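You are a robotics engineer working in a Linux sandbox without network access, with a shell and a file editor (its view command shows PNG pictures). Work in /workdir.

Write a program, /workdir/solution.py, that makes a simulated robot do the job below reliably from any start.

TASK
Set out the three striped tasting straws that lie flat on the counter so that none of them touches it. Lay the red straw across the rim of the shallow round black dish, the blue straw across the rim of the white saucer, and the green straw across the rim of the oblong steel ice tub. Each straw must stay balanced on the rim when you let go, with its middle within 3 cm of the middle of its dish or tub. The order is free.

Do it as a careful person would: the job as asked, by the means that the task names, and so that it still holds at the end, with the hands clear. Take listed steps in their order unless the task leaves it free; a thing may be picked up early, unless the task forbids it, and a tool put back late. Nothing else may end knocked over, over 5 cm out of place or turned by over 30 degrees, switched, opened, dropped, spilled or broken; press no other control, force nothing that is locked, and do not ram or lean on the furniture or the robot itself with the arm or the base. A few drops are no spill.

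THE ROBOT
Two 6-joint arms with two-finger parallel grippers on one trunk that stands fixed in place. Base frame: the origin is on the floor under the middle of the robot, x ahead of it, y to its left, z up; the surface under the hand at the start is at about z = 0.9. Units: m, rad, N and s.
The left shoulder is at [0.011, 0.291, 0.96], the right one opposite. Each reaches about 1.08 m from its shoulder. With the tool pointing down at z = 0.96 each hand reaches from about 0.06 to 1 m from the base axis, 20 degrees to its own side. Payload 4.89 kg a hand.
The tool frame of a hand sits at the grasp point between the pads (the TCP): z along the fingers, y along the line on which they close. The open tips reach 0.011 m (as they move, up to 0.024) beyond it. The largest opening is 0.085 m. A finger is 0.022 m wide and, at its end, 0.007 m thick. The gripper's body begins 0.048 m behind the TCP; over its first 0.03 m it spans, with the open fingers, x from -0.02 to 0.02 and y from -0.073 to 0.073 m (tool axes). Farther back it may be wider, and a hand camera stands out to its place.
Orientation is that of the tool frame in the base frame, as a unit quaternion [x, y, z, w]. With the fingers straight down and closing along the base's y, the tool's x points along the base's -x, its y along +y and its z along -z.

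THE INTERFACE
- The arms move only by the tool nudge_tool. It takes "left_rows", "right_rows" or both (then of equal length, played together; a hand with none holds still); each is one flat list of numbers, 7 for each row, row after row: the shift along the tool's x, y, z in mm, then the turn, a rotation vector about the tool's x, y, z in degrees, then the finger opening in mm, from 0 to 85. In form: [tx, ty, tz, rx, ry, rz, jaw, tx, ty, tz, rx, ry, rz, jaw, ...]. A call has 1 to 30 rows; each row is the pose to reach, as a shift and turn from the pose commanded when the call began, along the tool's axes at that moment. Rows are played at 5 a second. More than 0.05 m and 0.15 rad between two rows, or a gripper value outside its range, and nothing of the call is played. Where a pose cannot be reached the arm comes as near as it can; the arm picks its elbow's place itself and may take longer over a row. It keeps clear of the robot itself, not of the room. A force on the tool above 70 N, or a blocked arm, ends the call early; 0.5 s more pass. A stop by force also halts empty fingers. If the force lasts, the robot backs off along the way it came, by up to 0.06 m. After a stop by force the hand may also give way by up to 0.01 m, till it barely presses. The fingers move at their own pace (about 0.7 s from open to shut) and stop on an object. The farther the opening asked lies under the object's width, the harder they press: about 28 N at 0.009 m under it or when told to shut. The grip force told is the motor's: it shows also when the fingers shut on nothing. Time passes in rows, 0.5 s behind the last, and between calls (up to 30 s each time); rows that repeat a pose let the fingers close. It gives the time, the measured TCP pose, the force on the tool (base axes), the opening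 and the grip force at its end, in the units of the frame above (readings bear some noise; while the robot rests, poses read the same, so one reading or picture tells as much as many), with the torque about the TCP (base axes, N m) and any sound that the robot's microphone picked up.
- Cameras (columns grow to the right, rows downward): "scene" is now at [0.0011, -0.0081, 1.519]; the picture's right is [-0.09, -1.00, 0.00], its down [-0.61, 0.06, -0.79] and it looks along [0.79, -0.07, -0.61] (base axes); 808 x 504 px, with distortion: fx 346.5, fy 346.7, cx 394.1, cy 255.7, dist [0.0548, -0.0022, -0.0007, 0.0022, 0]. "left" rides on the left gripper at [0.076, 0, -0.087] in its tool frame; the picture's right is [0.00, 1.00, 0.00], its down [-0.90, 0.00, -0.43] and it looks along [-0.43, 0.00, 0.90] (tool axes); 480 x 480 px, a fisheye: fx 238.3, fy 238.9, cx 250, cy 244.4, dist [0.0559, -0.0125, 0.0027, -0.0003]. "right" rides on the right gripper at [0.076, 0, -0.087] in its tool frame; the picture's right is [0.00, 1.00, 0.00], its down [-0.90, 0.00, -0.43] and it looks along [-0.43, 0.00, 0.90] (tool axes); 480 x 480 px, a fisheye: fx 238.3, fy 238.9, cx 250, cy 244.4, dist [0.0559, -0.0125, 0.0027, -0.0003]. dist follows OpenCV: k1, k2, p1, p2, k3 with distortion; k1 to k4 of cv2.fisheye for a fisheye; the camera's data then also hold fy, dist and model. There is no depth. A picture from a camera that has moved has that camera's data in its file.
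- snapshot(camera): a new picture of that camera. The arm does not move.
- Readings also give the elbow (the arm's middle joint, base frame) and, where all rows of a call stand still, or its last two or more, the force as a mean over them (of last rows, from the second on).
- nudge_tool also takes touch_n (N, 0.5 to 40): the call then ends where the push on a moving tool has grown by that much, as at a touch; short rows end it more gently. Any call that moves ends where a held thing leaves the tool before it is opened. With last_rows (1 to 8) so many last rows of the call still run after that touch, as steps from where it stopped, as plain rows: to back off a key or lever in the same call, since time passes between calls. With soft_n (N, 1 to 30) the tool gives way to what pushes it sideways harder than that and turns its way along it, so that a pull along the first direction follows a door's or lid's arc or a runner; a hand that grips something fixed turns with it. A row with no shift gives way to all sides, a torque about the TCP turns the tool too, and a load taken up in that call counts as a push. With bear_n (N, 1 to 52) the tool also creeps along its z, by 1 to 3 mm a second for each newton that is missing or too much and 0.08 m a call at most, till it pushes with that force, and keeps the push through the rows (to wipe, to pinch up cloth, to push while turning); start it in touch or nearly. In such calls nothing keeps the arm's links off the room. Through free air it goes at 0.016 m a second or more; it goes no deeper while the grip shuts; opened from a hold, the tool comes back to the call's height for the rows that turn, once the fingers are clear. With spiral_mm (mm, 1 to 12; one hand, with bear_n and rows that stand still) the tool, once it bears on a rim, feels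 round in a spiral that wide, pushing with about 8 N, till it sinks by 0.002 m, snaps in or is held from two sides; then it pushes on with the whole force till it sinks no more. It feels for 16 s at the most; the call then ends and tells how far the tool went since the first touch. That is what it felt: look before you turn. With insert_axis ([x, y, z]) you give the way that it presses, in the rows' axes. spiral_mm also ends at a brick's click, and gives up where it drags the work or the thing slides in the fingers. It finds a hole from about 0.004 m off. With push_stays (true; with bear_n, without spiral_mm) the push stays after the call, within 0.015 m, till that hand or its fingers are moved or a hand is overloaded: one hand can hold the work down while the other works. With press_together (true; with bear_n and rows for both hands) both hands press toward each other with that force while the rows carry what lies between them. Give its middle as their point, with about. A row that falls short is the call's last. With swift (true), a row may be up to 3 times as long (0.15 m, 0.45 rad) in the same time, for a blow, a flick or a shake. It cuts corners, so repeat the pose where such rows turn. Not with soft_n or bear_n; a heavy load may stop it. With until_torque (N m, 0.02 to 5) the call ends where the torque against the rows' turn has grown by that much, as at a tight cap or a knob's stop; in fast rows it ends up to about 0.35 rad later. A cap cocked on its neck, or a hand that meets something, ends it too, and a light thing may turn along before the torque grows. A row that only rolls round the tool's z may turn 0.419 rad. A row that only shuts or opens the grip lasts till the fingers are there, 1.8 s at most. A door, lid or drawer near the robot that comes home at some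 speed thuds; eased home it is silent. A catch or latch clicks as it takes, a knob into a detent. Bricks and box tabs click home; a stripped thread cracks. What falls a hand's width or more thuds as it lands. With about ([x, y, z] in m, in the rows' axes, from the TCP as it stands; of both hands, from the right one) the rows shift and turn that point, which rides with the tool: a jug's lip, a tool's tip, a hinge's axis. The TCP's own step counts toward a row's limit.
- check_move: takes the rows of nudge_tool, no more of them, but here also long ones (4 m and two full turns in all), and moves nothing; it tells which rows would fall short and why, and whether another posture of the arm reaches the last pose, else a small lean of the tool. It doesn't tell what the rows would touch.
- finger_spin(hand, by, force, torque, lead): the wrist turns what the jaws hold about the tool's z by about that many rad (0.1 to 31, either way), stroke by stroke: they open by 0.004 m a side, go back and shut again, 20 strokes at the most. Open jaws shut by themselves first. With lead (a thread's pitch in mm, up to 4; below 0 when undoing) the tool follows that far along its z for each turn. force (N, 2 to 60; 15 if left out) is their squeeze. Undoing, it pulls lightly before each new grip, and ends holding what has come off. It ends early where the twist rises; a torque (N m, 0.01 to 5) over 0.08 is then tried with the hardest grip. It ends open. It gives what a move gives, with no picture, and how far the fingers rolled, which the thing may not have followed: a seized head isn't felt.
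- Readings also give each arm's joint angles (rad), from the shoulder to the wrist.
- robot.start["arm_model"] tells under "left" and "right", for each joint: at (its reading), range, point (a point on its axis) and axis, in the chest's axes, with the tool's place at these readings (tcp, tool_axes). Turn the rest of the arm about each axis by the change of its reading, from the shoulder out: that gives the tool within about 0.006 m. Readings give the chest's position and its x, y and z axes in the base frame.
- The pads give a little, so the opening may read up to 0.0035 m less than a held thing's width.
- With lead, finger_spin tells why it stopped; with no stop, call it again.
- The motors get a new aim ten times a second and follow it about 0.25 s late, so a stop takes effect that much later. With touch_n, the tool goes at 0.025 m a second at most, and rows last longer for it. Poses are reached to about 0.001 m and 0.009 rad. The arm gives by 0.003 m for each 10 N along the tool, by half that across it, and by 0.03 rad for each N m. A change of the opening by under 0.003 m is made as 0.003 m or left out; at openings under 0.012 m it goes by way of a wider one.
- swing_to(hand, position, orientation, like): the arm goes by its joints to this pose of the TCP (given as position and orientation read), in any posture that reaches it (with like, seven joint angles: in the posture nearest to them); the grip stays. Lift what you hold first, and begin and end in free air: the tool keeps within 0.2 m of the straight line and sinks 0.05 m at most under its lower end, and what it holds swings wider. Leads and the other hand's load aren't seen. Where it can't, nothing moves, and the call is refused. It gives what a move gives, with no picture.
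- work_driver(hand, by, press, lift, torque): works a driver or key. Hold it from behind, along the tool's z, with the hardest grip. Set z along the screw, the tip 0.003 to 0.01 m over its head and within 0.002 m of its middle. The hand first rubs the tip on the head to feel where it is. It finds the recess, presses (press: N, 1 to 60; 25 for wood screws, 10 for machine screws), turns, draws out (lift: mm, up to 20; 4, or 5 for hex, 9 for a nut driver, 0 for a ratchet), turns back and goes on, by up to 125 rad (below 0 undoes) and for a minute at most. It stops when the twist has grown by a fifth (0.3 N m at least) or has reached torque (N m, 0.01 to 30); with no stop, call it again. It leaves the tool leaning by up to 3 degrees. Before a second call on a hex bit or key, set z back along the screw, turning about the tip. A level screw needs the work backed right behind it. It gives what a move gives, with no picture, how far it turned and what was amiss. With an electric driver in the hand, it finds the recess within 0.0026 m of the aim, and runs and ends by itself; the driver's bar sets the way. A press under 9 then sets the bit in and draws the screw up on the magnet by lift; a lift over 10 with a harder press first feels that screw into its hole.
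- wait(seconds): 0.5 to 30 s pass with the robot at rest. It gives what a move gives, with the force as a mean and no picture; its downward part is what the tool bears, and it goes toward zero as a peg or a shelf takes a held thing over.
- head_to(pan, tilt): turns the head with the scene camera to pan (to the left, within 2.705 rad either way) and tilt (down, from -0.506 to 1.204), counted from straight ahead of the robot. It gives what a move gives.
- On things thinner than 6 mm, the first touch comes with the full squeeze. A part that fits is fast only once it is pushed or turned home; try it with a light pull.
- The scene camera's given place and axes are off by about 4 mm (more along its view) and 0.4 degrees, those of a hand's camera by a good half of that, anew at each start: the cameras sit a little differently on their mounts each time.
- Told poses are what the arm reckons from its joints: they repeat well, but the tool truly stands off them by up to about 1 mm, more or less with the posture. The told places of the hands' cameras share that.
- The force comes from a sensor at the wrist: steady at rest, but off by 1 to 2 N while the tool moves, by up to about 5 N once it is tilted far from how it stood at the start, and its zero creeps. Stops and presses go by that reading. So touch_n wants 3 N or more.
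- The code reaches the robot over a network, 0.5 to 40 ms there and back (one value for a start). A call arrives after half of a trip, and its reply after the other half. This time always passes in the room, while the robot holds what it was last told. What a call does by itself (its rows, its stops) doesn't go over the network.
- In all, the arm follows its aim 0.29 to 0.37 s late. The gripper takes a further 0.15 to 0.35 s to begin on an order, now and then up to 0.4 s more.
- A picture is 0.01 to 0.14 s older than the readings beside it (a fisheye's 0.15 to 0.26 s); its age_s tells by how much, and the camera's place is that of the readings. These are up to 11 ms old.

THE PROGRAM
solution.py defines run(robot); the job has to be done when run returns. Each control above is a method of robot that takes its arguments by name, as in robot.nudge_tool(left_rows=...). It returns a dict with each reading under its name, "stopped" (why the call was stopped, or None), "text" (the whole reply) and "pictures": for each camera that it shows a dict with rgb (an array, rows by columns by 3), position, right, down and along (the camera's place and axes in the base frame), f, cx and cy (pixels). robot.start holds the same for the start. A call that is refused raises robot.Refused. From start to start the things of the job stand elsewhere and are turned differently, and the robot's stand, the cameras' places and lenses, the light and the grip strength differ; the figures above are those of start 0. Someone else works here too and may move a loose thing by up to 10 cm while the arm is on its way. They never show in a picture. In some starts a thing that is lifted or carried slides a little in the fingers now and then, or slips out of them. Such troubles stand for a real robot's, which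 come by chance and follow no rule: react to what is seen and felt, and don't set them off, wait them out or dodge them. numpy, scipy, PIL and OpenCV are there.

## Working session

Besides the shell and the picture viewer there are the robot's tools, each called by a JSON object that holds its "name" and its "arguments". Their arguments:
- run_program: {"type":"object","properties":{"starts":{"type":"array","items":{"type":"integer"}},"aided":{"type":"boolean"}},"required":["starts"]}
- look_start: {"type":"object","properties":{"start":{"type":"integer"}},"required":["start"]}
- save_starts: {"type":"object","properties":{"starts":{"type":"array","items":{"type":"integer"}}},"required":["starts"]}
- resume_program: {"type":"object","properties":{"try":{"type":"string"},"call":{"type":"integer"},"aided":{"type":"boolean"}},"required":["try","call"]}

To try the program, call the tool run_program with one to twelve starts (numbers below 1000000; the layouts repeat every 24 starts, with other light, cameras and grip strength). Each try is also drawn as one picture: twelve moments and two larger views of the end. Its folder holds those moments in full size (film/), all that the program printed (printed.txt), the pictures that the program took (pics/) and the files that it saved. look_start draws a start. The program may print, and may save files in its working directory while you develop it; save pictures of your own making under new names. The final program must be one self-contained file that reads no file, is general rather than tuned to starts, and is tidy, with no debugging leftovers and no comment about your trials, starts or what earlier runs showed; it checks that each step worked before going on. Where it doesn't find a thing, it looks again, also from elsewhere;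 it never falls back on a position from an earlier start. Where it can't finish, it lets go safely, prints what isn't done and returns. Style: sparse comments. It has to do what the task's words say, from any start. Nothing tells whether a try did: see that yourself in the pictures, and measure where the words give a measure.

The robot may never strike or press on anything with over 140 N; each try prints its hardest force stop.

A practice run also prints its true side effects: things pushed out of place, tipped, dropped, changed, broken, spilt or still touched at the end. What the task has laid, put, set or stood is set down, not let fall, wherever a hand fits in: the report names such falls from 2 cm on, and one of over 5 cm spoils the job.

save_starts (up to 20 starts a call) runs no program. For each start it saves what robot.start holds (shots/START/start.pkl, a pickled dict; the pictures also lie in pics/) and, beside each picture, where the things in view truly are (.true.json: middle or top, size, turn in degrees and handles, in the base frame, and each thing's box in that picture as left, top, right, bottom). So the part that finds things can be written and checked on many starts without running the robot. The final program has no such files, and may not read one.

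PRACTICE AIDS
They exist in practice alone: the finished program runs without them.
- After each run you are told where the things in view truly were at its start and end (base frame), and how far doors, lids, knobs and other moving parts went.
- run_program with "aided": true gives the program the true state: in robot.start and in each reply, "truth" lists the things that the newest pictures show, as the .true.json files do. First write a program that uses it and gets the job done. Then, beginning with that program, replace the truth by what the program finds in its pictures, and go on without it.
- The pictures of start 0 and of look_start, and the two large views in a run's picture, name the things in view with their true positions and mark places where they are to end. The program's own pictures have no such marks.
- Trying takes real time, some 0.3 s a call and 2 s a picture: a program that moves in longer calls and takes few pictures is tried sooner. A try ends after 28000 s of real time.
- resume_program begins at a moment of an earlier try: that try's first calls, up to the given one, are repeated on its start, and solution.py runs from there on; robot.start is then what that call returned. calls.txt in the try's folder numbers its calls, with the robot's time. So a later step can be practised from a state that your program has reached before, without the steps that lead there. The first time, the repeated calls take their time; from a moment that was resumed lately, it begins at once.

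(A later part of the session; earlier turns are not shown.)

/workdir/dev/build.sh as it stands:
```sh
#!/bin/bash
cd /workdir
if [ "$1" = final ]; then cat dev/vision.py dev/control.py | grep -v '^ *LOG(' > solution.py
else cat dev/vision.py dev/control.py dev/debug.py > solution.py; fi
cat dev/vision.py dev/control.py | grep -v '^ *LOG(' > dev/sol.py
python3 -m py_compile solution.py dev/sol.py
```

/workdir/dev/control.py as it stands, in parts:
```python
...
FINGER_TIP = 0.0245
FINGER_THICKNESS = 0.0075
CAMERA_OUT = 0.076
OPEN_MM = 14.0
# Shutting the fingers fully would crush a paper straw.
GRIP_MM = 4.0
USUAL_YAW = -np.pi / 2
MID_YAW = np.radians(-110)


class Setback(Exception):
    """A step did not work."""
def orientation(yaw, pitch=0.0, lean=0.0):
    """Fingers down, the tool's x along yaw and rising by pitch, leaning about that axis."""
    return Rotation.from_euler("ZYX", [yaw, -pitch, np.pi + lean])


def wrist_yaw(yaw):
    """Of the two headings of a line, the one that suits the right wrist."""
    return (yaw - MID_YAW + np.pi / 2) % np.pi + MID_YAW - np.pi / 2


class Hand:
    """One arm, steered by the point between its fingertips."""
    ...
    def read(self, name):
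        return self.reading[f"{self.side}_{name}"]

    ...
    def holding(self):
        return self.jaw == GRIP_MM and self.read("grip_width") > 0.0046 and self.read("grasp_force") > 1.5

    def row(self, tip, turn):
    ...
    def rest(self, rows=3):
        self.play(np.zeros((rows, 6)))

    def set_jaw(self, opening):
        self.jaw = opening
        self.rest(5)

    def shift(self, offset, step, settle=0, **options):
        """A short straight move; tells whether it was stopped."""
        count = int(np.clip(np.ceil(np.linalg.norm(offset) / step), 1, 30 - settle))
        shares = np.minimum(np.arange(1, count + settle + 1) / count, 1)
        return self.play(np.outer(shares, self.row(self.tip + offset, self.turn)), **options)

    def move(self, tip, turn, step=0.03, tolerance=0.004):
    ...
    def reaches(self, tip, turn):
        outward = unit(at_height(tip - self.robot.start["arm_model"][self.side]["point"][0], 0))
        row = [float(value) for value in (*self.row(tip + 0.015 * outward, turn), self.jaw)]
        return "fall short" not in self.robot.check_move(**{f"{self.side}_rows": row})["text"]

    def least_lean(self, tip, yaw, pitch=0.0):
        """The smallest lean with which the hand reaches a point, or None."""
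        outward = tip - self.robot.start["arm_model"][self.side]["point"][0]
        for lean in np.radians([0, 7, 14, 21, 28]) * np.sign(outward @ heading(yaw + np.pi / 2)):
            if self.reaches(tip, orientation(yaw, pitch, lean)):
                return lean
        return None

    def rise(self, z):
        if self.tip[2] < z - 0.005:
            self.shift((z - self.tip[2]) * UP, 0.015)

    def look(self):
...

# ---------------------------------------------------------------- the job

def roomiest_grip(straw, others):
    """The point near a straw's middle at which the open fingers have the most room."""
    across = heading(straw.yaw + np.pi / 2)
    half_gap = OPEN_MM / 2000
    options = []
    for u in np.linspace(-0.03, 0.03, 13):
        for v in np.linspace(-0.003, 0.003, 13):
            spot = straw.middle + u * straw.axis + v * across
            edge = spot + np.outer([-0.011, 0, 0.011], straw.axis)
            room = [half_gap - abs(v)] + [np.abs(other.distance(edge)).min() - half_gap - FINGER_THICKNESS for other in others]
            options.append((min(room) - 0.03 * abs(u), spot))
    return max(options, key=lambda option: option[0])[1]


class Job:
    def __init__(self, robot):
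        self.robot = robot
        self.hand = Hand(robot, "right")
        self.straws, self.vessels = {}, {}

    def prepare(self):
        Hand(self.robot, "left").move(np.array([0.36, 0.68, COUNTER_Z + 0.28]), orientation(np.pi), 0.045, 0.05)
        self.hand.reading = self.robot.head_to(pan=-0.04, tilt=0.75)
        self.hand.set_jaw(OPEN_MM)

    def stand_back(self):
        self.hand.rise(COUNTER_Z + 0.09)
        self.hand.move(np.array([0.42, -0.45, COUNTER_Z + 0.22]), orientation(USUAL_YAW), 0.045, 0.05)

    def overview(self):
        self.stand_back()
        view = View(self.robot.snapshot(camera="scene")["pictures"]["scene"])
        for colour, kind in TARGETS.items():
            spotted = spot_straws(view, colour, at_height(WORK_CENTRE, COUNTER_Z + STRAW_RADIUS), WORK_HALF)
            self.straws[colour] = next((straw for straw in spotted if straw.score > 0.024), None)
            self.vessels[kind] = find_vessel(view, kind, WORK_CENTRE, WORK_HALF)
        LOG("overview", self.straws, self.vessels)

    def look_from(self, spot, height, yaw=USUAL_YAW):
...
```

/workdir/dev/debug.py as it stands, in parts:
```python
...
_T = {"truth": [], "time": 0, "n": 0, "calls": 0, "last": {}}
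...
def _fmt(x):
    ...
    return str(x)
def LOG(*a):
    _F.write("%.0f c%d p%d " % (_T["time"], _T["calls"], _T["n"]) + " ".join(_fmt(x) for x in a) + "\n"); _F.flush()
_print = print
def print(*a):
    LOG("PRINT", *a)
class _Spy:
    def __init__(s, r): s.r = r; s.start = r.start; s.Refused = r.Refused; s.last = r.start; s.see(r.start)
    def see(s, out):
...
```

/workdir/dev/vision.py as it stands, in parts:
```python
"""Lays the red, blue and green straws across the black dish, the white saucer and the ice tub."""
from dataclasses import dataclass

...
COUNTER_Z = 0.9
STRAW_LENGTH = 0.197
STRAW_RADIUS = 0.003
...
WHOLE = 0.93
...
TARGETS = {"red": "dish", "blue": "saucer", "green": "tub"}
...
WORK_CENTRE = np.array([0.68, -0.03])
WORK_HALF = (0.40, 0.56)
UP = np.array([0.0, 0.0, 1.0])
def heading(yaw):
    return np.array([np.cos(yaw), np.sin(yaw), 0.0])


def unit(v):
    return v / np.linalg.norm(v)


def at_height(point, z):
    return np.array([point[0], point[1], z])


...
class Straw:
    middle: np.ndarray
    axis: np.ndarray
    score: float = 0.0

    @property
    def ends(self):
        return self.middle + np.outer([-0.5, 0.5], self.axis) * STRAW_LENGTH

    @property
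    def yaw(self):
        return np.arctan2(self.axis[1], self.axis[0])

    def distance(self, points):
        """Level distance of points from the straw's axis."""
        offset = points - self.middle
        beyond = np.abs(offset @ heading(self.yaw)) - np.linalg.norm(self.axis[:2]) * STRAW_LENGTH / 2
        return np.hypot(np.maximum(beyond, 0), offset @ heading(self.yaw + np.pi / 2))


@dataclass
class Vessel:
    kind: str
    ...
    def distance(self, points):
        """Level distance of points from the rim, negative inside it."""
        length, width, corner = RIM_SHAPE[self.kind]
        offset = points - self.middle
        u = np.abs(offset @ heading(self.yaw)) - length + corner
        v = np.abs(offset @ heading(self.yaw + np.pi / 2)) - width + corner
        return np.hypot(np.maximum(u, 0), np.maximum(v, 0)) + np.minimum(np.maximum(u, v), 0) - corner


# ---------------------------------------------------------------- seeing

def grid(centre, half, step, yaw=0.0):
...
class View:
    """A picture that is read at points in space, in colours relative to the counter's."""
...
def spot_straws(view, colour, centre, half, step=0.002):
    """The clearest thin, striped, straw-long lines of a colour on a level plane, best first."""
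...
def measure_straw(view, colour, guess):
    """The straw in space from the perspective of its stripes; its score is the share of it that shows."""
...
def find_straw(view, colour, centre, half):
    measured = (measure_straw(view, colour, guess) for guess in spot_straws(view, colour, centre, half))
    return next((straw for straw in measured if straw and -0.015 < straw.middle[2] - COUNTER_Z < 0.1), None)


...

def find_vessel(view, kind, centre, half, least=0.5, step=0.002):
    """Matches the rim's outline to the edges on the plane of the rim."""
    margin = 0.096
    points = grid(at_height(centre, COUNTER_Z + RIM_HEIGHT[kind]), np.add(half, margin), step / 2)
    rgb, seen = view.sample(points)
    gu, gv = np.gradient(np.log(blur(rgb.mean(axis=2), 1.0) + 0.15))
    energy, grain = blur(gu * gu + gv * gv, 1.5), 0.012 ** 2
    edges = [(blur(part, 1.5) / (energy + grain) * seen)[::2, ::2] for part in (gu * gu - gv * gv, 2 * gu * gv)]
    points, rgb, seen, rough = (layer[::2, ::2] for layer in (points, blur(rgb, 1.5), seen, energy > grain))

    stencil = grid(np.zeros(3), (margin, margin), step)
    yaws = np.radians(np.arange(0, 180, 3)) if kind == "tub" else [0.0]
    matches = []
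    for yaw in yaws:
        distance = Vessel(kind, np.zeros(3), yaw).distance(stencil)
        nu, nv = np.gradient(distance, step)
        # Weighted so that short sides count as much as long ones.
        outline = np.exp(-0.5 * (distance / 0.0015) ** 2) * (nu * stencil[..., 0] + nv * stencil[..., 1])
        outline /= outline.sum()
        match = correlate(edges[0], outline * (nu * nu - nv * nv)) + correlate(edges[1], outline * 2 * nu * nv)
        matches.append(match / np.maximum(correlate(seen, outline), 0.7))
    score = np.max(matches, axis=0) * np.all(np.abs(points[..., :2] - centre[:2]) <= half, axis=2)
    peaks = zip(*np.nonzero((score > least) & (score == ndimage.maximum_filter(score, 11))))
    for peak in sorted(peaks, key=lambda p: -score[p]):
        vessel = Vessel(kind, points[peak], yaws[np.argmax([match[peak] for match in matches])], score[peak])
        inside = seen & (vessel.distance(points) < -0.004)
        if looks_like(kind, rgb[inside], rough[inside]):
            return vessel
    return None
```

```bash
cd /workdir/dev; python3 - <<'E'
s=open('vision.py').read()
s=s.replace('''        return np.hypot(np.maximum(u, 0), np.maximum(v, 0)) + np.minimum(np.maximum(u, v), 0) - corner
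''','''        return np.hypot(np.maximum(u, 0), np.maximum(v, 0)) + np.minimum(np.maximum(u, v), 0) - corner

    def matches(self, other, tolerance):
        return np.linalg.norm(self.middle - other.middle) < tolerance and abs(np.sin(self.yaw - other.yaw)) < 0.13
''')
s=s.replace('''    @property
    def ends(self):
        return self.middle + np.outer([-0.5, 0.5], self.axis) * STRAW_LENGTH
''','''    @property
    def points(self):
        return self.middle + np.outer(np.linspace(-0.5, 0.5, 21), self.axis) * STRAW_LENGTH

    @property
    def ends(self):
        return self.points[[0, -1]]
''')
s=s.replace('''        return np.hypot(np.maximum(beyond, 0), offset @ heading(self.yaw + np.pi / 2))
''','''        return np.hypot(np.maximum(beyond, 0), offset @ heading(self.yaw + np.pi / 2))

    def matches(self, other, tolerance):
        return all(np.linalg.norm(self.ends - end, axis=1).min() < tolerance for end in other.ends)
''')
s=s.replace("def find_vessel(view, kind, centre, half, least=0.5, step=0.002):","def find_vessel(view, kind, centre, half, least=0.57, step=0.002):")
open('vision.py','w').write(s)

s=open('control.py').read()
s=s.replace('''# Shutting the fingers fully would crush a paper straw.
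GRIP_MM = 4.0
''','''# Openings tried in turn; any tighter and a paper straw may be crushed.
GRIP_MM = (5.0, 4.8, 4.6, 4.5)
''')
s=s.replace('''        return self.jaw == GRIP_MM and self.read("grip_width") > 0.0046 and self.read("grasp_force") > 1.5
''','''        return self.jaw < OPEN_MM and self.read("grasp_force") > 1.0
''')
s=s.replace('''    def shift(self, offset''','''    def grip(self):
        for opening in GRIP_MM:
            self.set_jaw(opening)
            LOG("gripped", opening, self.push, self.read("grip_width"), self.read("grasp_force"))
            if self.read("grasp_force") > 3 and self.read("grip_width") < 0.008:
                return True
            self.set_jaw(OPEN_MM)
        return False

    def shift(self, offset''')
s=s[:s.index('# ---------------------------------------------------------------- the job')]+'''# ---------------------------------------------------------------- the job

def finger_room(spot, yaw, other):
    """The gap between the open gripper at a spot and another straw or a rim."""
    height = other.middle[2] - spot[2]
    if height < -0.012:
        return np.inf
    half_width = OPEN_MM / 2000 + np.interp(height, *FINGER_PROFILE)
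    u, v = np.meshgrid(np.linspace(-0.014, 0.014, 5), np.linspace(-half_width, half_width, 21))
    return np.abs(other.distance(spot + np.outer(u, heading(yaw)) + np.outer(v, heading(yaw + np.pi / 2)))).min()


def roomiest_grip(straw, others):
    """The point nearest to a straw's middle at which the open fingers have room."""
    options = []
    for u in np.linspace(-0.08, 0.08, 33):
        for v in np.linspace(-0.003, 0.003, 13):
            spot = straw.middle + u * straw.axis + v * heading(straw.yaw + np.pi / 2)
            room = min([OPEN_MM / 2000 - abs(v)] + [finger_room(spot, straw.yaw, other) for other in others])
            options.append((min(room, 0.005) + 0.2 * room - 0.02 * abs(u), spot))
    return max(options, key=lambda option: option[0])[1]


def lies_across(straw, vessel):
    offset = straw.middle - vessel.middle
    level = abs(straw.axis[2]) < 0.04 and abs(offset[2] - STRAW_RADIUS) < 0.008
    return level and np.linalg.norm(offset[:2]) < 0.021 and vessel.distance(straw.ends).min() > 0.003


class Job:
    def __init__(self, robot):
        self.robot = robot
        self.hand = Hand(robot, "right")
        self.straws, self.vessels = {}, {}
        self.tries = dict.fromkeys(TARGETS, 0)
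        self.tried_yaws = {colour: [] for colour in TARGETS}

    def prepare(self):
        Hand(self.robot, "left").move(np.array([0.36, 0.68, COUNTER_Z + 0.28]), orientation(np.pi), 0.045, 0.05)
        self.hand.reading = self.robot.head_to(pan=-0.04, tilt=0.75)
        self.hand.set_jaw(OPEN_MM)

    def stand_back(self):
        self.hand.rise(COUNTER_Z + 0.09)
        self.hand.move(np.array([0.42, -0.45, COUNTER_Z + 0.22]), orientation(USUAL_YAW), 0.045, 0.05)

    def overview(self):
        self.stand_back()
        view = View(self.robot.snapshot(camera="scene")["pictures"]["scene"])
        for colour, kind in TARGETS.items():
            spotted = spot_straws(view, colour, at_height(WORK_CENTRE, COUNTER_Z + STRAW_RADIUS), WORK_HALF)
            self.straws[colour] = next((straw for straw in spotted if straw.score > 0.024), None)
            self.vessels[kind] = find_vessel(view, kind, WORK_CENTRE, WORK_HALF, 0.42)
        LOG("overview", self.straws, self.vessels)

    def look_from(self, spot, height, yaw=USUAL_YAW):
        """A picture with the hand's camera over a spot, or as near to that as the arm gets."""
        tip, turn = at_height(spot, COUNTER_Z + height) - CAMERA_OUT * heading(yaw), orientation(yaw)
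        inward = unit(at_height(self.robot.start["arm_model"]["right"]["point"][0] - tip, 0))
        for _ in range(12):
            if self.hand.reaches(tip, turn):
                break
            tip = tip + 0.03 * inward
        self.hand.rise(COUNTER_Z + 0.11)
        self.hand.move(tip, turn, 0.04, 0.02)
        return self.hand.look()

    def vantage_points(self, hint):
        spots = [WORK_CENTRE + (x, y) for x in (-0.12, 0.12) for y in (-0.25, 0, 0.25)]
        if hint is None:
            return spots
        return [hint.middle[:2]] + sorted(spots, key=lambda spot: np.linalg.norm(spot - hint.middle[:2]))

    def sightings(self, last, find):
        """Where a thing may be: as last seen, then as seen from one vantage point after another."""
        yield last
        for spot in self.vantage_points(last):
            LOG("search", spot)
            yield find(self.look_from(spot, 0.18), at_height(spot, COUNTER_Z + 0.015))

    def locate_vessel(self, kind):
        """The vessel, once a picture from right above it bears out an earlier one."""
        for vessel in self.sightings(self.vessels[kind], lambda view, spot: find_vessel(view, kind, spot, (0.18, 0.18))):
            for _ in range(3):
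                if not vessel:
                    break
                view = self.look_from(vessel.middle, 0.14)
                expected, vessel = vessel, find_vessel(view, kind, vessel.middle, (0.13, 0.13))
                LOG("vessel", kind, vessel)
                if vessel and vessel.matches(expected, 0.022):
                    self.vessels[kind] = vessel
                    return vessel
        self.vessels[kind] = None
        raise Setback(f"the {kind} is not to be seen")

    def locate_straw(self, colour):
        """The straw, measured from right above it, and that picture."""
        for straw in self.sightings(self.straws[colour], lambda view, spot: find_straw(view, colour, spot, (0.28, 0.28))):
            for needed in (WHOLE, WHOLE, 0.6):
                if not straw:
                    break
                view = self.look_from(straw.middle, straw.ends[:, 2].max() - COUNTER_Z + 0.115, wrist_yaw(straw.yaw))
                expected, straw = straw, find_straw(view, colour, straw.middle, (0.22, 0.22))
                LOG("locate", colour, straw)
                if straw and straw.score > needed and straw.matches(expected, 0.05):
                    self.straws[colour] = straw
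                    return straw, view
        self.straws[colour] = None
        raise Setback(f"the {colour} straw is not to be seen")

    def pick(self, colour, straw, view):
        hand = self.hand
        others = [find_straw(view, other, straw.middle, (0.2, 0.2)) for other in TARGETS if other != colour]
        others = [thing for thing in (*others, *self.vessels.values()) if thing]
        flat = abs(straw.axis[2]) < 0.02 and straw.middle[2] < COUNTER_Z + 0.012
        yaw = wrist_yaw(straw.yaw)
        pitch = 0.0 if flat else np.arctan(straw.axis[2] / (straw.axis @ heading(yaw)))
        spot = roomiest_grip(straw, others)
        lean = hand.least_lean(spot + 0.03 * UP, yaw, pitch)
        if lean is None:
            raise Setback(f"the {colour} straw is out of reach")
        hand.move(at_height(spot, max(spot[2] + 0.03, COUNTER_Z + 0.065)), orientation(yaw, pitch, lean))
        hand.move(spot + 0.02 * UP, orientation(yaw, pitch, lean), 0.015)

        near = measure_straw(hand.look(), colour, straw)
        LOG("hover", colour, near, flat, hand.eye_shift)
        if not near or straw.distance(near.middle) > 0.008 or abs(near.axis @ straw.axis) < 0.995:
            raise Setback(f"the {colour} straw has moved")
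        if near.score < WHOLE:
            near.middle += ((straw.middle - near.middle) @ near.axis) * near.axis
        if not near.matches(straw, 0.02):
            raise Setback(f"the {colour} straw has moved")
        yaw += np.arctan(np.tan(near.yaw - yaw))
        spot = roomiest_grip(near, others)
        depth = COUNTER_Z + STRAW_RADIUS if flat else spot[2]
        LOG("grip", spot - near.middle)
        hand.move(at_height(spot, depth + 0.007), orientation(yaw, pitch, lean), 0.01, 0.0012)

        touched = hand.shift(-0.013 * UP, 0.0008, touch_n=3)
        LOG("touch", bool(touched), hand.tip, hand.push, spot)
        if touched and hand.tip[2] > depth + (0 if flat else 0.002):
            raise Setback(f"the fingers did not get round the {colour} straw")
        if touched:
            if flat:
                hand.eye_shift[2] += spot[2] - STRAW_RADIUS - hand.tip[2]
            hand.shift((0.0001 + 0.0003 * max(hand.push, 0)) * UP, 0.002)
        if not hand.grip():
            raise Setback(f"the grip on the {colour} straw failed")
        hand.shift(0.012 * UP, 0.003, settle=2)

    def held_straw(self, colour):
        """The held straw in the tool's axes, from the fingertips, and the picture."""
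        hand = self.hand
        if not hand.holding:
            raise Setback("the straw slipped out of the fingers")
        view = hand.look()
        straw = measure_straw(view, colour, Straw(hand.tip - hand.turn.apply([0, 0, STRAW_RADIUS]), hand.turn.apply([1, 0, 0])))
        if not straw:
            raise Setback(f"the {colour} straw does not show in the fingers")
        middle, axis = hand.turn.inv().apply([straw.middle - hand.tip, straw.axis])
        LOG("held", straw, middle * 1000, axis, hand.read("grip_width"), hand.read("grasp_force"))
        return Straw(middle, axis * np.sign(axis[0]), straw.score), view

    def choose_lay(self, colour, vessel):
        """Yaw and lean for laying: both ends well over the rim, clear of other things, and along the counter."""
        others = [thing for name, thing in {**self.straws, **self.vessels}.items() if thing and name not in (colour, vessel.kind)]
        others = [thing for thing in others if thing.middle[2] > vessel.middle[2] - 0.012]

        def cost(yaw):
            straw = Straw(vessel.middle, heading(yaw))
            overhang = vessel.distance(straw.ends).min()
            room = min([0.025] + [other.distance(straw.points).min() for other in others])
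            tried = sum(abs(np.sin(yaw - old)) < 0.3 for old in self.tried_yaws[colour])
            return abs(yaw - USUAL_YAW) + 10 * (overhang < 0.021) - 25 * min(overhang, 0.04) - 60 * room + 0.5 * tried

        for yaw in sorted(wrist_yaw(np.radians(np.arange(0, 180, 5))), key=cost)[:12]:
            lean = self.hand.least_lean(vessel.middle + 0.05 * UP, yaw)
            if lean is not None:
                return yaw, lean
        raise Setback(f"the {vessel.kind} is out of reach")

    def carry(self, colour):
        """Brings the held straw over its vessel; gives it as it sits in the fingers, and the laying orientation."""
        hand, kind = self.hand, TARGETS[colour]
        for _ in range(4):
            vessel = self.vessels[kind] or self.locate_vessel(kind)
            yaw, lean = self.choose_lay(colour, vessel)
            height = COUNTER_Z + 0.072
            hand.rise(height)
            hand.move(at_height(vessel.middle, max(height, hand.tip[2])), orientation(yaw, 0, lean), 0.02)
            held, view = self.held_straw(colour)
            seen = find_vessel(view, kind, vessel.middle, (0.06, 0.06), 0.53)
            LOG("over", kind, seen, np.degrees([yaw, lean]))
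            if seen and seen.matches(vessel, 0.011):
                self.tried_yaws[colour].append(yaw)
                return held, orientation(yaw, 0, lean)
            self.locate_vessel(kind)
        raise Setback(f"the {kind} is not where it was seen")

    def set_down(self, colour, held, place, level):
        """Lowers the held straw's middle onto a place until the support is felt, and lets go."""
        hand = self.hand
        for _ in range(4):
            turn = level * Rotation.from_rotvec([0, np.arcsin(held.axis[2]), 0])
            goal = place + STRAW_RADIUS * UP - turn.apply(held.middle)
            hand.move(at_height(goal, max(hand.tip[2], goal[2] + 0.015)), turn, 0.01)
            hand.move(goal + 0.004 * UP, turn, 0.006)
            before, (held, _) = held, self.held_straw(colour)
            if held.matches(before, 0.003):
                break
            hand.shift(0.02 * UP, 0.006)
        else:
            raise Setback(f"the {colour} straw keeps shifting in the fingers")
        free = hand.push
        for _ in range(10):
            hand.shift(-0.001 * UP, 0.002, settle=3)
            if not hand.holding:
                raise Setback("the straw slipped out of the fingers")
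            if hand.push - free > 1.3:
                break
        else:
            raise Setback(f"nothing was felt under the {colour} straw")
        LOG("rim", hand.tip[2] - goal[2], hand.push - free)
        hand.set_jaw(OPEN_MM)
        hand.shift(turn.apply([0, 0, -0.012]), 0.002)
        self.straws[colour] = Straw(place + STRAW_RADIUS * UP, level.apply([1, 0, 0]))

    def put_back(self, colour):
        """Returns the held straw to where it was picked up."""
        hand, origin = self.hand, self.straws[colour]
        with suppress(Setback):
            hand.rise(COUNTER_Z + 0.08)
            hand.move(at_height(origin.middle, hand.tip[2]), orientation(wrist_yaw(origin.yaw)), 0.02)
        hand.shift((origin.middle[2] - STRAW_RADIUS - hand.tip[2]) * UP, 0.003, touch_n=3)
        hand.set_jaw(OPEN_MM)

    def set_out(self, colour):
        """Works on a straw until it is seen to lie across its vessel; else gives what went wrong."""
        hand, kind = self.hand, TARGETS[colour]
        trouble = "it does not stay there"
        while self.tries[colour] <= MOST_TRIES:
            try:
                if not hand.holding:
                    vessel = self.locate_vessel(kind)
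                    straw, view = self.locate_straw(colour)
                    if lies_across(straw, vessel):
                        LOG("DONE", colour)
                        return None
                    if self.tries[colour] == MOST_TRIES:
                        break
                    self.pick(colour, straw, view)
                held, level = self.carry(colour)
                self.set_down(colour, held, self.vessels[kind].middle, level)
            except (Setback, self.robot.Refused) as setback:
                LOG("SETBACK", setback)
                trouble = str(setback)
                hand.rest()
                if hand.jaw < OPEN_MM and not hand.holding:
                    self.straws[colour] = Straw(at_height(hand.tip, COUNTER_Z + 0.015), hand.turn.apply([1, 0, 0]))
                    hand.set_jaw(OPEN_MM)
            self.tries[colour] += 1
        if hand.holding:
            self.put_back(colour)
        return trouble

    def run(self):
        self.prepare()
        self.overview()
        order = sorted(TARGETS, key=lambda colour: -vessel.middle[0] if (vessel := self.vessels[TARGETS[colour]]) else 0)
        # The last round only looks, so that it sees all three straws as they are left.
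        before = None
        while before != self.tries:
            before = dict(self.tries)
            troubles = {colour: self.set_out(colour) for colour in order}
        self.stand_back()
        for colour, trouble in troubles.items():
            if trouble:
                print(f"Not done: the {colour} straw is not across the {TARGETS[colour]} ({trouble}).")
            else:
                print(f"The {colour} straw lies across the {TARGETS[colour]}.")


def run(robot):
    Job(robot).run()
'''
s=s.replace("FINGER_THICKNESS = 0.0075\n","# Heights over the grip point, and how thick a finger with its linkage is there.\nFINGER_PROFILE = ((0.003, 0.023, 0.047), (0.0075, 0.015, 0.048))\n")
s=s.replace("MID_YAW = np.radians(-110)\n","MID_YAW = np.radians(-110)\nMOST_TRIES = 8\n")
open('control.py','w').write(s)
s=open('vision.py').read()
s=s.replace("from dataclasses import","from contextlib import suppress\nfrom dataclasses import")
open('vision.py','w').write(s)

s=open('debug.py').read()
s=s.replace('''    LOG("PRINT", *a)
''','''    LOG("PRINT", *a)
    if "Not" in str(a): _print(*a)
''')
s=s.replace('''def LOG(*a):
''','''def LOG(*a):
    if a[0] in ("SETBACK", "MOVED", "STOPPED"): _print("%.0f c%d" % (_T["time"], _T["calls"]), " ".join(_fmt(x) for x in a)[:110])
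''')
open('debug.py','w').write(s)
E
./build.sh
```

```text
(no output)
```

{"name": "run_program", "arguments": {"starts": [14,6,7,8,10,11], "aided": true}}

```text
start 14: the program ran to its end; ended at 185 s after 183 calls; force stops 0; side effects: none; picture: runs/008_start14/film.png
truly, at the start (base frame, m): paper straw middle [0.492, 0.082, 0.903], turned -90.0 degrees; rimming dish middle [0.854, 0.116, 0.913], turned 165.0 degrees; paper straw middle [0.553, 0.031, 0.903], turned -90.0 degrees; saucer middle [0.768, -0.152, 0.91], turned -109.0 degrees; paper straw middle [0.638, -0.214, 0.903], turned -90.0 degrees; ice tub middle [0.591, 0.229, 0.925], turned -174.0 degrees; ice cube middle [0.545, 0.244, 0.917], turned 172.0 degrees; ice cube middle [0.549, 0.205, 0.917], turned 173.0 degrees; ice cube middle [0.589, 0.249, 0.917], turned -164.0 degrees; ice cube middle [0.593, 0.209, 0.917], turned -171.0 degrees; ice cube middle [0.633, 0.253, 0.917], turned -174.0 degrees; ice cube middle [0.637, 0.213, 0.917], turned -166.0 degrees; sponge middle [0.61, -0.4, 0.916]; sugar sachet middle [0.72, 0.265, 0.939]; sweetener sachet middle [0.728, 0.265, 0.94]; sugar sachet middle [0.719, 0.312, 0.936]
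truly, at the end (base frame, m): paper straw middle [0.852, 0.115, 0.929], turned -90.0 degrees; rimming dish middle [0.854, 0.116, 0.913], turned 165.0 degrees; paper straw middle [0.766, -0.155, 0.923], turned -90.0 degrees; saucer middle [0.768, -0.152, 0.91], turned -109.0 degrees; paper straw middle [0.589, 0.228, 0.953], turned -90.0 degrees; ice tub middle [0.591, 0.229, 0.925], turned -174.0 degrees; sponge middle [0.61, -0.4, 0.916]; coaster middle [0.6, -0.58, 0.909], turned -70.0 degrees; coaster middle [0.6, -0.58, 0.903], turned -90.0 degrees; stemless glass middle [0.566, 0.87, 0.959], turned -43.0 degrees; stemless glass middle [0.643, 0.701, 0.959], turned 67.0 degrees; stemless glass middle [0.64, 0.61, 0.959], turned -58.0 degrees; highball glass middle [0.61, -0.72, 0.983], turned 161.0 degrees; stemless glass middle [0.638, 0.787, 0.959], turned -168.0 degrees; stemless glass middle [0.645, 0.523, 0.959], turned 177.0 degrees; kitchen scale tare button middle [0.764, -0.515, 0.919], slid to -0.0 (shut 0.0, open 0.002)
truly, parts that move: kitchen scale tare button slides from 0 (shut) to 2 (open) mm: -0 at the start, -0 to -0 on the way, -0 at the end; top counter drawer slides from 0 (shut) to 400 (open) mm: 0 at the start, 0 to 0 on the way, 0 at the end

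start 6: the program ran to its end; ended at 181 s after 155 calls; force stops 0; side effects: none; picture: runs/008_start6/film.png
truly, at the start (base frame, m): paper straw middle [0.498, -0.128, 0.903], turned -90.0 degrees; rimming dish middle [0.851, -0.009, 0.913], turned -88.0 degrees; paper straw middle [0.577, -0.131, 0.903], turned -90.0 degrees; saucer middle [0.808, -0.319, 0.91], turned -69.0 degrees; paper straw middle [0.631, -0.118, 0.903], turned -90.0 degrees; ice tub middle [0.58, 0.108, 0.925], turned 71.0 degrees; sponge middle [0.61, -0.5, 0.916]; ice cube middle [0.561, 0.114, 0.917], turned 75.0 degrees; ice cube middle [0.547, 0.073, 0.917], turned 80.0 degrees; ice cube middle [0.575, 0.156, 0.917], turned 59.0 degrees; ice cube middle [0.599, 0.102, 0.917], turned 82.0 degrees; ice cube middle [0.585, 0.06, 0.917], turned 72.0 degrees; kitchen scale tare button middle [0.764, -0.615, 0.919], slid to -0.0 (shut 0.0, open 0.002); ice cube middle [0.613, 0.143, 0.917], turned 58.0 degrees; coaster middle [0.6, -0.68, 0.909], turned -70.0 degrees; coaster middle [0.6, -0.68, 0.903], turned -90.0 degrees
truly, at the end (base frame, m): paper straw middle [0.854, -0.009, 0.929], turned -90.0 degrees; rimming dish middle [0.851, -0.009, 0.913], turned -88.0 degrees; paper straw middle [0.812, -0.322, 0.923], turned -90.0 degrees; saucer middle [0.808, -0.319, 0.91], turned -69.0 degrees; paper straw middle [0.58, 0.106, 0.953], turned -95.0 degrees; ice tub middle [0.58, 0.108, 0.925], turned 71.0 degrees; sponge middle [0.61, -0.5, 0.916]; stemless glass middle [0.566, 0.77, 0.959], turned -43.0 degrees; stemless glass middle [0.638, 0.687, 0.959], turned -168.0 degrees; coaster middle [0.6, -0.68, 0.909], turned -70.0 degrees; coaster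 middle [0.6, -0.68, 0.903], turned -90.0 degrees; stemless glass middle [0.642, 0.602, 0.959], turned 67.0 degrees; stemless glass middle [0.65, 0.782, 0.959], turned 4.0 degrees; stemless glass middle [0.64, 0.51, 0.959], turned -58.0 degrees; wine glass middle [0.666, 0.866, 1.015], turned 145.0 degrees; stemless glass middle [0.722, 0.693, 0.959], turned -121.0 degrees
truly, parts that move: kitchen scale tare button slides from 0 (shut) to 2 (open) mm: -0 at the start, -0 to -0 on the way, -0 at the end; top counter drawer slides from 0 (shut) to 400 (open) mm: 0 at the start, 0 to 0 on the way, 0 at the end

start 7: the program ran to its end; ended at 188 s after 178 calls; force stops 0; side effects: none; picture: runs/008_start7/film.png
truly, at the start (base frame, m): paper straw middle [0.486, -0.103, 0.903], turned -90.0 degrees; rimming dish middle [0.755, 0.025, 0.913], turned -110.0 degrees; paper straw middle [0.567, -0.107, 0.903], turned -90.0 degrees; saucer middle [0.932, -0.203, 0.91], turned 142.0 degrees; paper straw middle [0.602, -0.139, 0.903], turned -90.0 degrees; ice tub middle [0.535, 0.272, 0.925], turned 147.0 degrees; ice cube middle [0.561, 0.231, 0.917], turned 155.0 degrees; ice cube middle [0.583, 0.265, 0.917], turned 147.0 degrees; ice cube middle [0.524, 0.255, 0.917], turned 150.0 degrees; ice cube middle [0.546, 0.289, 0.917], turned 157.0 degrees; ice cube middle [0.487, 0.279, 0.917], turned 135.0 degrees; ice cube middle [0.509, 0.313, 0.917], turned 133.0 degrees; sugar sachet middle [0.72, 0.265, 0.939]; sweetener sachet middle [0.728, 0.265, 0.94]; sugar sachet middle [0.719, 0.312, 0.936]; sugar sachet middle [0.728, 0.312, 0.936]
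truly, at the end (base frame, m): paper straw middle [0.758, 0.023, 0.929], turned -90.0 degrees; rimming dish middle [0.755, 0.025, 0.913], turned -110.0 degrees; paper straw middle [0.931, -0.205, 0.923], turned -90.0 degrees; saucer middle [0.932, -0.203, 0.91], turned 142.0 degrees; paper straw middle [0.539, 0.269, 0.953], turned -90.0 degrees; ice tub middle [0.535, 0.272, 0.925], turned 147.0 degrees; sponge middle [0.61, -0.4, 0.916]; coaster middle [0.6, -0.58, 0.909], turned -70.0 degrees; coaster middle [0.6, -0.58, 0.903], turned -90.0 degrees; stemless glass middle [0.566, 0.87, 0.959], turned -43.0 degrees; highball glass middle [0.61, -0.72, 0.983], turned 161.0 degrees; stemless glass middle [0.643, 0.701, 0.959], turned 67.0 degrees; stemless glass middle [0.64, 0.61, 0.959], turned -58.0 degrees; stemless glass middle [0.638, 0.787, 0.959], turned -168.0 degrees; stemless glass middle [0.645, 0.523, 0.959], turned 177.0 degrees; kitchen scale tare button middle [0.764, -0.515, 0.919], slid to -0.0 (shut 0.0, open 0.002)
truly, parts that move: kitchen scale tare button slides from 0 (shut) to 2 (open) mm: -0 at the start, -0 to -0 on the way, -0 at the end; top counter drawer slides from 0 (shut) to 400 (open) mm: 0 at the start, 0 to 0 on the way, 0 at the end

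start 8: the program ran to its end; ended at 428 s after 350 calls; force stops 0; side effects: glass of straws straw3 broken; picture: runs/008_start8/film.png
truly, at the start (base frame, m): paper straw middle [0.431, 0.041, 0.903], turned -90.0 degrees; rimming dish middle [0.761, 0.01, 0.913], turned 49.0 degrees; paper straw middle [0.561, -0.038, 0.903], turned -90.0 degrees; saucer middle [0.712, -0.199, 0.91], turned 175.0 degrees; paper straw middle [0.488, -0.2, 0.903], turned -90.0 degrees; ice tub middle [0.464, 0.247, 0.925], turned 115.0 degrees; sugar sachet middle [0.67, 0.215, 0.939]; sweetener sachet middle [0.678, 0.215, 0.94]; ice cube middle [0.501, 0.216, 0.917], turned 115.0 degrees; sugar sachet middle [0.669, 0.262, 0.936]; sugar sachet middle [0.678, 0.262, 0.936]; ice cube middle [0.465, 0.199, 0.917], turned 123.0 degrees; ice cube middle [0.482, 0.255, 0.917], turned 126.0 degrees; sugar sachet middle [0.67, 0.309, 0.939]; sweetener sachet middle [0.678, 0.309, 0.94]; ice cube middle [0.446, 0.238, 0.917], turned 119.0 degrees
truly, at the end (base frame, m): paper straw middle [0.699, -0.059, 0.927], turned -92.0 degrees; rimming dish middle [0.761, 0.01, 0.913], turned 49.0 degrees; paper straw middle [0.711, -0.2, 0.923], turned -95.0 degrees; saucer middle [0.712, -0.199, 0.91], turned 175.0 degrees; paper straw middle [0.465, 0.246, 0.952], turned -125.0 degrees; ice tub middle [0.464, 0.247, 0.925], turned 115.0 degrees; sponge middle [0.56, -0.45, 0.916]; coaster middle [0.55, -0.63, 0.909], turned -70.0 degrees; coaster middle [0.55, -0.63, 0.903], turned -90.0 degrees; stemless glass middle [0.593, 0.651, 0.959], turned 67.0 degrees; stemless glass middle [0.588, 0.737, 0.959], turned -168.0 degrees; stemless glass middle [0.59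, 0.56, 0.959], turned -58.0 degrees; kitchen scale tare button middle [0.714, -0.565, 0.919], slid to -0.0 (shut 0.0, open 0.002); highball glass middle [0.56, -0.77, 0.983], turned 161.0 degrees; stemless glass middle [0.595, 0.473, 0.959], turned 177.0 degrees; stemless glass middle [0.676, 0.654, 0.959], turned 114.0 degrees
truly, parts that move: top counter drawer slides from 0 (shut) to 400 (open) mm: 0 at the start, 0 to 0 on the way, 0 at the end; kitchen scale tare button slides from 0 (shut) to 2 (open) mm: -0 at the start, -0 to -0 on the way, -0 at the end
47 c26 STOPPED stopped in row 17 (right hand): the held thing left the tool; the commanded pose is now the measured o
47 c26 SETBACK the straw slipped out of the fingers
99 c70 SETBACK nothing was felt under the red straw
123 c88 SETBACK nothing was felt under the red straw
147 c106 SETBACK nothing was felt under the red straw
175 c128 SETBACK nothing was felt under the red straw
198 c146 SETBACK nothing was felt under the red straw
224 c164 SETBACK nothing was felt under the red straw
248 c182 SETBACK nothing was felt under the red straw
272 c200 SETBACK nothing was felt under the red straw
Not done: the red straw is not across the dish (it does not stay there).

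start 10: the program ran to its end; ended at 208 s after 167 calls; force stops 0; side effects: glass of straws straw8 broken; picture: runs/008_start10/film.png
truly, at the start (base frame, m): paper straw middle [0.575, -0.097, 0.903], turned -90.0 degrees; rimming dish middle [0.791, 0.012, 0.913], turned -111.0 degrees; paper straw middle [0.437, -0.017, 0.903], turned -90.0 degrees; saucer middle [0.739, -0.264, 0.91], turned -2.0 degrees; paper straw middle [0.637, -0.115, 0.903], turned -90.0 degrees; ice tub middle [0.526, 0.232, 0.925], turned 104.0 degrees; ice cube middle [0.517, 0.185, 0.917], turned 112.0 degrees; ice cube middle [0.556, 0.194, 0.917], turned 103.0 degrees; ice cube middle [0.507, 0.227, 0.917], turned 107.0 degrees; ice cube middle [0.545, 0.237, 0.917], turned 114.0 degrees; sugar sachet middle [0.67, 0.215, 0.939]; sweetener sachet middle [0.678, 0.215, 0.94]; ice cube middle [0.496, 0.27, 0.917], turned 91.0 degrees; ice cube middle [0.535, 0.279, 0.917], turned 90.0 degrees; sugar sachet middle [0.669, 0.262, 0.936]; sugar sachet middle [0.677, 0.262, 0.936]
truly, at the end (base frame, m): paper straw middle [0.793, 0.01, 0.929], turned -90.0 degrees; rimming dish middle [0.791, 0.012, 0.913], turned -111.0 degrees; paper straw middle [0.739, -0.265, 0.922], turned -90.0 degrees; saucer middle [0.739, -0.264, 0.91], turned -2.0 degrees; paper straw middle [0.516, 0.231, 0.953], turned -90.0 degrees; ice tub middle [0.526, 0.232, 0.925], turned 104.0 degrees; sponge middle [0.56, -0.45, 0.916]; coaster middle [0.55, -0.63, 0.909], turned -70.0 degrees; coaster middle [0.55, -0.63, 0.903], turned -90.0 degrees; stemless glass middle [0.592, 0.652, 0.959], turned 67.0 degrees; stemless glass middle [0.588, 0.737, 0.959], turned -168.0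 degrees; stemless glass middle [0.59, 0.56, 0.959], turned -58.0 degrees; kitchen scale tare button middle [0.714, -0.565, 0.919], slid to -0.0 (shut 0.0, open 0.002); highball glass middle [0.56, -0.77, 0.983], turned 161.0 degrees; stemless glass middle [0.595, 0.474, 0.959], turned 177.0 degrees; stemless glass middle [0.676, 0.654, 0.959], turned 114.0 degrees
truly, parts that move: kitchen scale tare button slides from 0 (shut) to 2 (open) mm: -0 at the start, -0 to -0 on the way, -0 at the end; top counter drawer slides from 0 (shut) to 400 (open) mm: 0 at the start, 0 to 0 on the way, 0 at the end
99 c70 SETBACK the grip on the blue straw failed
181 c131 STOPPED stopped in row 5 (right hand): the held thing left the tool; the commanded pose is now the measured on
181 c131 SETBACK the straw slipped out of the fingers

start 11: the program ran to its end; ended at 179 s after 161 calls; force stops 0; side effects: none; picture: runs/008_start11/film.png
truly, at the start (base frame, m): paper straw middle [0.484, -0.117, 0.903], turned -90.0 degrees; rimming dish middle [0.831, 0.069, 0.913], turned -163.0 degrees; paper straw middle [0.512, -0.132, 0.903], turned -90.0 degrees; saucer middle [0.757, -0.261, 0.91], turned 134.0 degrees; paper straw middle [0.592, -0.268, 0.903], turned -90.0 degrees; ice tub middle [0.523, 0.143, 0.925], turned 153.0 degrees; sponge middle [0.61, -0.45, 0.916]; ice cube middle [0.475, 0.145, 0.917], turned 141.0 degrees; ice cube middle [0.514, 0.125, 0.917], turned 156.0 degrees; ice cube middle [0.493, 0.181, 0.917], turned 139.0 degrees; ice cube middle [0.532, 0.161, 0.917], turned 163.0 degrees; ice cube middle [0.553, 0.105, 0.917], turned 161.0 degrees; ice cube middle [0.571, 0.141, 0.917], turned 153.0 degrees; kitchen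 scale tare button middle [0.764, -0.565, 0.919], slid to -0.0 (shut 0.0, open 0.002); coaster middle [0.6, -0.63, 0.909], turned -70.0 degrees; coaster middle [0.6, -0.63, 0.903], turned -90.0 degrees
truly, at the end (base frame, m): paper straw middle [0.835, 0.068, 0.929], turned -90.0 degrees; rimming dish middle [0.831, 0.069, 0.913], turned -163.0 degrees; paper straw middle [0.756, -0.261, 0.923], turned -90.0 degrees; saucer middle [0.757, -0.261, 0.91], turned 134.0 degrees; paper straw middle [0.523, 0.143, 0.953], turned -90.0 degrees; ice tub middle [0.523, 0.143, 0.925], turned 153.0 degrees; sponge middle [0.61, -0.45, 0.916]; coaster middle [0.6, -0.63, 0.909], turned -70.0 degrees; stemless glass middle [0.566, 0.82, 0.959], turned -43.0 degrees; coaster middle [0.6, -0.63, 0.903], turned -90.0 degrees; stemless glass middle [0.638, 0.737, 0.959], turned -168.0 degrees; stemless glass middle [0.642, 0.652, 0.959], turned 67.0 degrees; stemless glass middle [0.64, 0.56, 0.959], turned -58.0 degrees; stemless glass middle [0.65, 0.832, 0.959], turned 4.0 degrees; highball glass middle [0.61, -0.77, 0.983], turned 161.0 degrees; stemless glass middle [0.645, 0.474, 0.959], turned 177.0 degrees
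truly, parts that move: kitchen scale tare button slides from 0 (shut) to 2 (open) mm: -0 at the start, -0 to -0 on the way, -0 at the end; top counter drawer slides from 0 (shut) to 400 (open) mm: 0 at the start, 0 to 0 on the way, 0 at the end
```

```bash
cd /workdir/runs; head -42 008_start8/log.txt | cut -c1-170 | tail -41; echo; grep -v vessel 008_start10/log.txt | cut -c1-170 | tail -n +14; for s in 14 6 7 8 10 11; do echo $s $(grep gripped 008_start$s/log.txt | awk '{printf "%.1f:%.1f/%.1f ",$5,$7*1000,$8}'); done
```

```text
21 c9 p2 vessel dish V[0.762 0.012 y0 s0.98 e(1 2)]
24 c12 p3 locate red S[0.430 0.043 0.8973 y89.9 p-0.1 s1.00 e(-1 2 -6)]
28 c16 p4 hover red S[0.431 0.044 0.8988 y89.8 p-0.1 s1.00 e(-0 3 -4)] True [ 0.     -0.0024  0.    ]
28 c16 p4 grip [0. 0. 0.]
33 c18 p4 touch True [0.4307 0.0445 0.8995] 0.6000 [0.4306 0.0445 0.8988]
36 c20 p4 gripped 5.0000 0.1000 0.0059 3.0000
40 c22 p4 gripped 4.8000 0.0000 0.0053 6.0000
47 c26 p4 STOPPED stopped in row 17 (right hand): the held thing left the tool; the commanded pose is now the measured one (0.7483 0.0152 0.9957)
47 c26 p4 SETBACK the straw slipped out of the fingers
53 c33 p5 vessel dish V[0.762 0.012 y0 s0.89 e(1 2)]
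54 c37 p6 locate red S[0.699 0.018 0.9275 y89.6 p-0.1 s1.00 e(-1 3 -1)]
56 c40 p7 locate red S[0.700 0.017 0.9270 y89.6 p-0.2 s1.00 e(-0 2 -2)]
59 c44 p8 hover red S[0.700 0.036 0.9284 y89.6 p-0.2 s0.91 e(-0 21 -1)] False [ 0.     -0.0024 -0.0037]
59 c44 p8 grip [ 0.0005  0.075  -0.0003]
69 c49 p8 touch False [0.6995 0.0925 0.9223] 0.2000 [0.7001 0.0924 0.9282]
71 c50 p8 gripped 5.0000 0.0000 0.0059 0.1000
75 c52 p8 gripped 4.8000 -0.2000 0.0053 5.7000
80 c57 p9 INHAND [77.5  0.3 21.6] (0.9670 0.9840) -90.0000 23
80 c57 p9 held S[0.762 -0.027 0.9766 y-89.5 p-2.7 s0.82 e(-1 38 2)] [39.1645  0.7965 -4.4095] [ 0.999  -0.0025  0.0439] 0.0053 5.3000
80 c57 p9 over dish V[0.764 0.010 y0 s0.87 e(3 0)] [-90.   0.]
85 c60 p10 INHAND [77.1 -0.8 20.6] (0.9290 0.9380) -90.0000 23
85 c60 p10 held S[0.763 0.012 0.9330 y-90.0 p0.1 s0.82 e(-1 38 -1)] [38.895   0.4798 -4.5219] [ 0.9992 -0.0032  0.04  ] 0.0053 5.7000
99 c70 p10 SETBACK nothing was felt under the red straw
104 c75 p11 INHAND [77.9 -0.4 21.1] (0.9680 0.9830) -110.0000 23
104 c75 p11 held S[0.748 -0.025 0.9757 y-109.3 p-1.9 s0.82 e(12 37 1)] [39.1453  0.3299 -4.1135] [ 0.9995 -0.0056  0.0307] 0.0053 5.3000
104 c75 p11 over dish V[0.762 0.010 y0 s0.89 e(1 0)] [-110.    0.]
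108 c78 p12 INHAND [77.4 -1.  20.7] (0.9310 0.9390) -110.0000 22
108 c78 p12 held S[0.762 0.012 0.9340 y-109.7 p0.5 s0.82 e(12 37 -1)] [38.7651  0.2734 -4.2636] [ 0.9995 -0.0058  0.0304] 0.0053 5.1000
123 c88 p12 SETBACK nothing was felt under the red straw
128 c93 p13 INHAND [77.3 -0.6 17.8] (0.9750 0.9830) -70.0000 23
128 c93 p13 held S[0.775 -0.025 0.9783 y-69.9 p0.3 s0.82 e(-14 36 -1)] [38.709   0.6201 -5.9361] [ 1.     -0.0035 -0.0067] 0.0053 5.9000
128 c93 p13 over dish V[0.764 0.010 y0 s0.88 e(3 0)] [-70.   0.]
132 c96 p14 INHAND [77.5 -0.1 17.4] (0.9280 0.9370) -70.0000 23
132 c96 p14 held S[0.762 0.012 0.9322 y-69.8 p-0.3 s0.82 e(-14 36 -1)] [38.6607  0.4991 -5.9038] [ 1.     -0.0039 -0.0055] 0.0053 5.5000
147 c106 p14 SETBACK nothing was felt under the red straw
151 c111 p15 INHAND [77.1  0.  13.1] (0.9740 0.9920) -90.0000 22
151 c111 p15 held S[0.762 -0.027 0.9806 y-89.6 p3.1 s0.82 e(-1 38 -2)] [38.846   0.6    -8.9629] [ 0.9984 -0.001  -0.0558] 0.0053 5.2000
151 c111 p15 over dish V[0.764 0.010 y0 s0.87 e(3 0)] [-90.   0.]
156 c114 p16 INHAND [77.  -0.8 16.7] (0.9230 0.9380) -90.0000 23
156 c114 p16 held S[0.762 0.012 0.9313 y-90.1 p-2.0 s0.82 e(-1 38 1)] [38.9748  0.4955 -7.1002] [ 0.9998 -0.0005 -0.0197] 0.0053 5.6000
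160 c118 p17 INHAND [77.4 -0.5 16.1] (0.9300 0.9380) -90.0000 22

64 c48 p8 DONE red
69 c54 p10 locate blue S[0.436 -0.020 0.9022 y89.9 p-0.2 s1.00 e(-1 -3 -1)]
73 c58 p11 hover blue S[0.436 -0.019 0.9033 y89.8 p-0.0 s1.00 e(-1 -2 0)] True [ 0.     -0.0011  0.0019]
73 c58 p11 grip [0. 0. 0.]
80 c61 p11 touch True [ 0.4367 -0.019   0.9003] 1.0000 [ 0.4364 -0.0191  0.9033]
84 c63 p11 gripped 5.0000 -0.8000 0.0045 0.0000
88 c65 p11 gripped 4.8000 4.3000 0.0039 0.1000
93 c67 p11 gripped 4.6000 0.2000 0.0039 0.0000
96 c69 p11 gripped 4.5000 -0.3000 0.0039 0.0000
99 c70 p11 SETBACK the grip on the blue straw failed
108 c78 p13 locate blue S[0.437 -0.019 0.8995 y89.7 p0.1 s1.00 e(-2 -2 -2)]
112 c82 p14 hover blue S[0.438 -0.017 0.9011 y89.5 p-0.0 s1.00 e(-1 -0 -1)] True [ 0.     -0.001   0.0019]
112 c82 p14 grip [0. 0. 0.]
118 c84 p14 touch True [ 0.4373 -0.0176  0.9002] 1.0000 [ 0.4379 -0.0173  0.9011]
120 c86 p14 gripped 5.0000 0.4000 0.0036 4.4000
129 c91 p15 INHAND [-0.2 -0.7 22.4] (0.9690 0.9770) -90.0000 11
129 c91 p15 held S[0.736 -0.271 0.9753 y-90.4 p-0.2 s1.00 e(-0 -2 2)] [ 1.6102 -0.269  -4.376 ] [1.     0.0011 0.0021] 0.0036 4.1000
129 c91 p15 over saucer V[0.740 -0.270 y0 s0.85 e(1 -6)] [-90.   0.]
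133 c94 p16 INHAND [-0.7 -0.7 22.4] (0.9210 0.9290) -90.0000 10
133 c94 p16 held S[0.736 -0.268 0.9275 y-89.9 p-0.1 s1.00 e(-1 -3 3)] [ 1.9444 -0.1064 -4.6308] [ 1.      0.0017 -0.    ] 0.0036 4.3000
137 c97 p16 rim 0.0018 1.8000
146 c106 p18 locate blue S[0.739 -0.269 0.9222 y90.3 p0.3 s1.00 e(-0 -4 0)]
146 c106 p18 DONE blue
154 c114 p20 locate green S[0.636 -0.118 0.9045 y89.9 p-0.2 s1.00 e(-1 -3 2)]
158 c118 p21 hover green S[0.637 -0.117 0.9059 y89.7 p-0.2 s1.00 e(-0 -2 3)] True [ 0.     -0.0012 -0.0002]
158 c118 p21 grip [0. 0. 0.]
163 c120 p21 touch True [ 0.6363 -0.1175  0.9004] 0.9000 [ 0.6365 -0.1171  0.9059]
166 c122 p21 gripped 5.0000 0.4000 0.0059 0.1000
170 c124 p21 gripped 4.8000 0.4000 0.0053 7.1000
178 c129 p22 INHAND [-3.1 -0.1 22.7] (0.9700 0.9790) -90.0000 22
178 c129 p22 held S[0.529 0.232 0.9744 y-90.6 p-0.4 s1.00 e(-0 -2 0)] [-1.0188  0.1031 -2.2284] [1.     0.0037 0.003 ] 0.0053 7.4000
178 c129 p22 over tub V[0.528 0.228 y102 s0.58 e(2 -4)] [-90.   0.]
181 c131 p22 STOPPED stopped in row 5 (right hand): the held thing left the tool; the commanded pose is now the measured one (0.5278 0.2290 0.9799)
181 c131 p22 SETBACK the straw slipped out of the fingers
189 c142 p24 locate green S[0.516 0.229 0.9525 y90.2 p0.1 s1.00 e(0 -2 -1)]
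189 c142 p24 DONE green
193 c152 p26 locate red S[0.793 0.008 0.9278 y90.1 p-0.2 s1.00 e(-0 -2 -1)]
193 c152 p26 DONE red
197 c158 p28 locate blue S[0.738 -0.270 0.9177 y90.7 p-0.5 s1.00 e(-1 -5 -4)]
197 c158 p28 DONE blue
203 c166 p30 locate green S[0.516 0.229 0.9519 y90.3 p-0.2 s1.00 e(-0 -2 -1)]
203 c166 p30 DONE green
208 c167 p30 PRINT The red straw lies across the dish.
208 c167 p30 PRINT The blue straw lies across the saucer.
208 c167 p30 PRINT The green straw lies across the tub.
14 5.0:6.1/3.0 4.8:5.3/4.9 5.0:5.7/5.3 5.0:5.7/4.6
6 5.0:5.6/3.3 5.0:5.9/0.1 4.8:5.2/6.2 5.0:5.9/0.0 4.8:5.2/6.7
7 5.0:5.7/3.1 5.0:5.9/0.1 4.8:5.1/5.6 5.0:5.9/0.0 4.8:5.1/5.6
8 5.0:5.9/3.0 4.8:5.3/6.0 5.0:5.9/0.1 4.8:5.3/5.7 5.0:5.9/0.6 4.8:5.3/5.5 5.0:5.3/4.4
10 5.0:5.6/6.3 5.0:4.5/0.0 4.8:3.9/0.1 4.6:3.9/0.0 4.5:3.9/0.0 5.0:3.6/4.4 5.0:5.9/0.1 4.8:5.3/7.1
11 5.0:6.1/3.0 4.8:5.3/3.9 5.0:6.1/0.0 4.8:5.3/3.2 5.0:5.7/3.5
```

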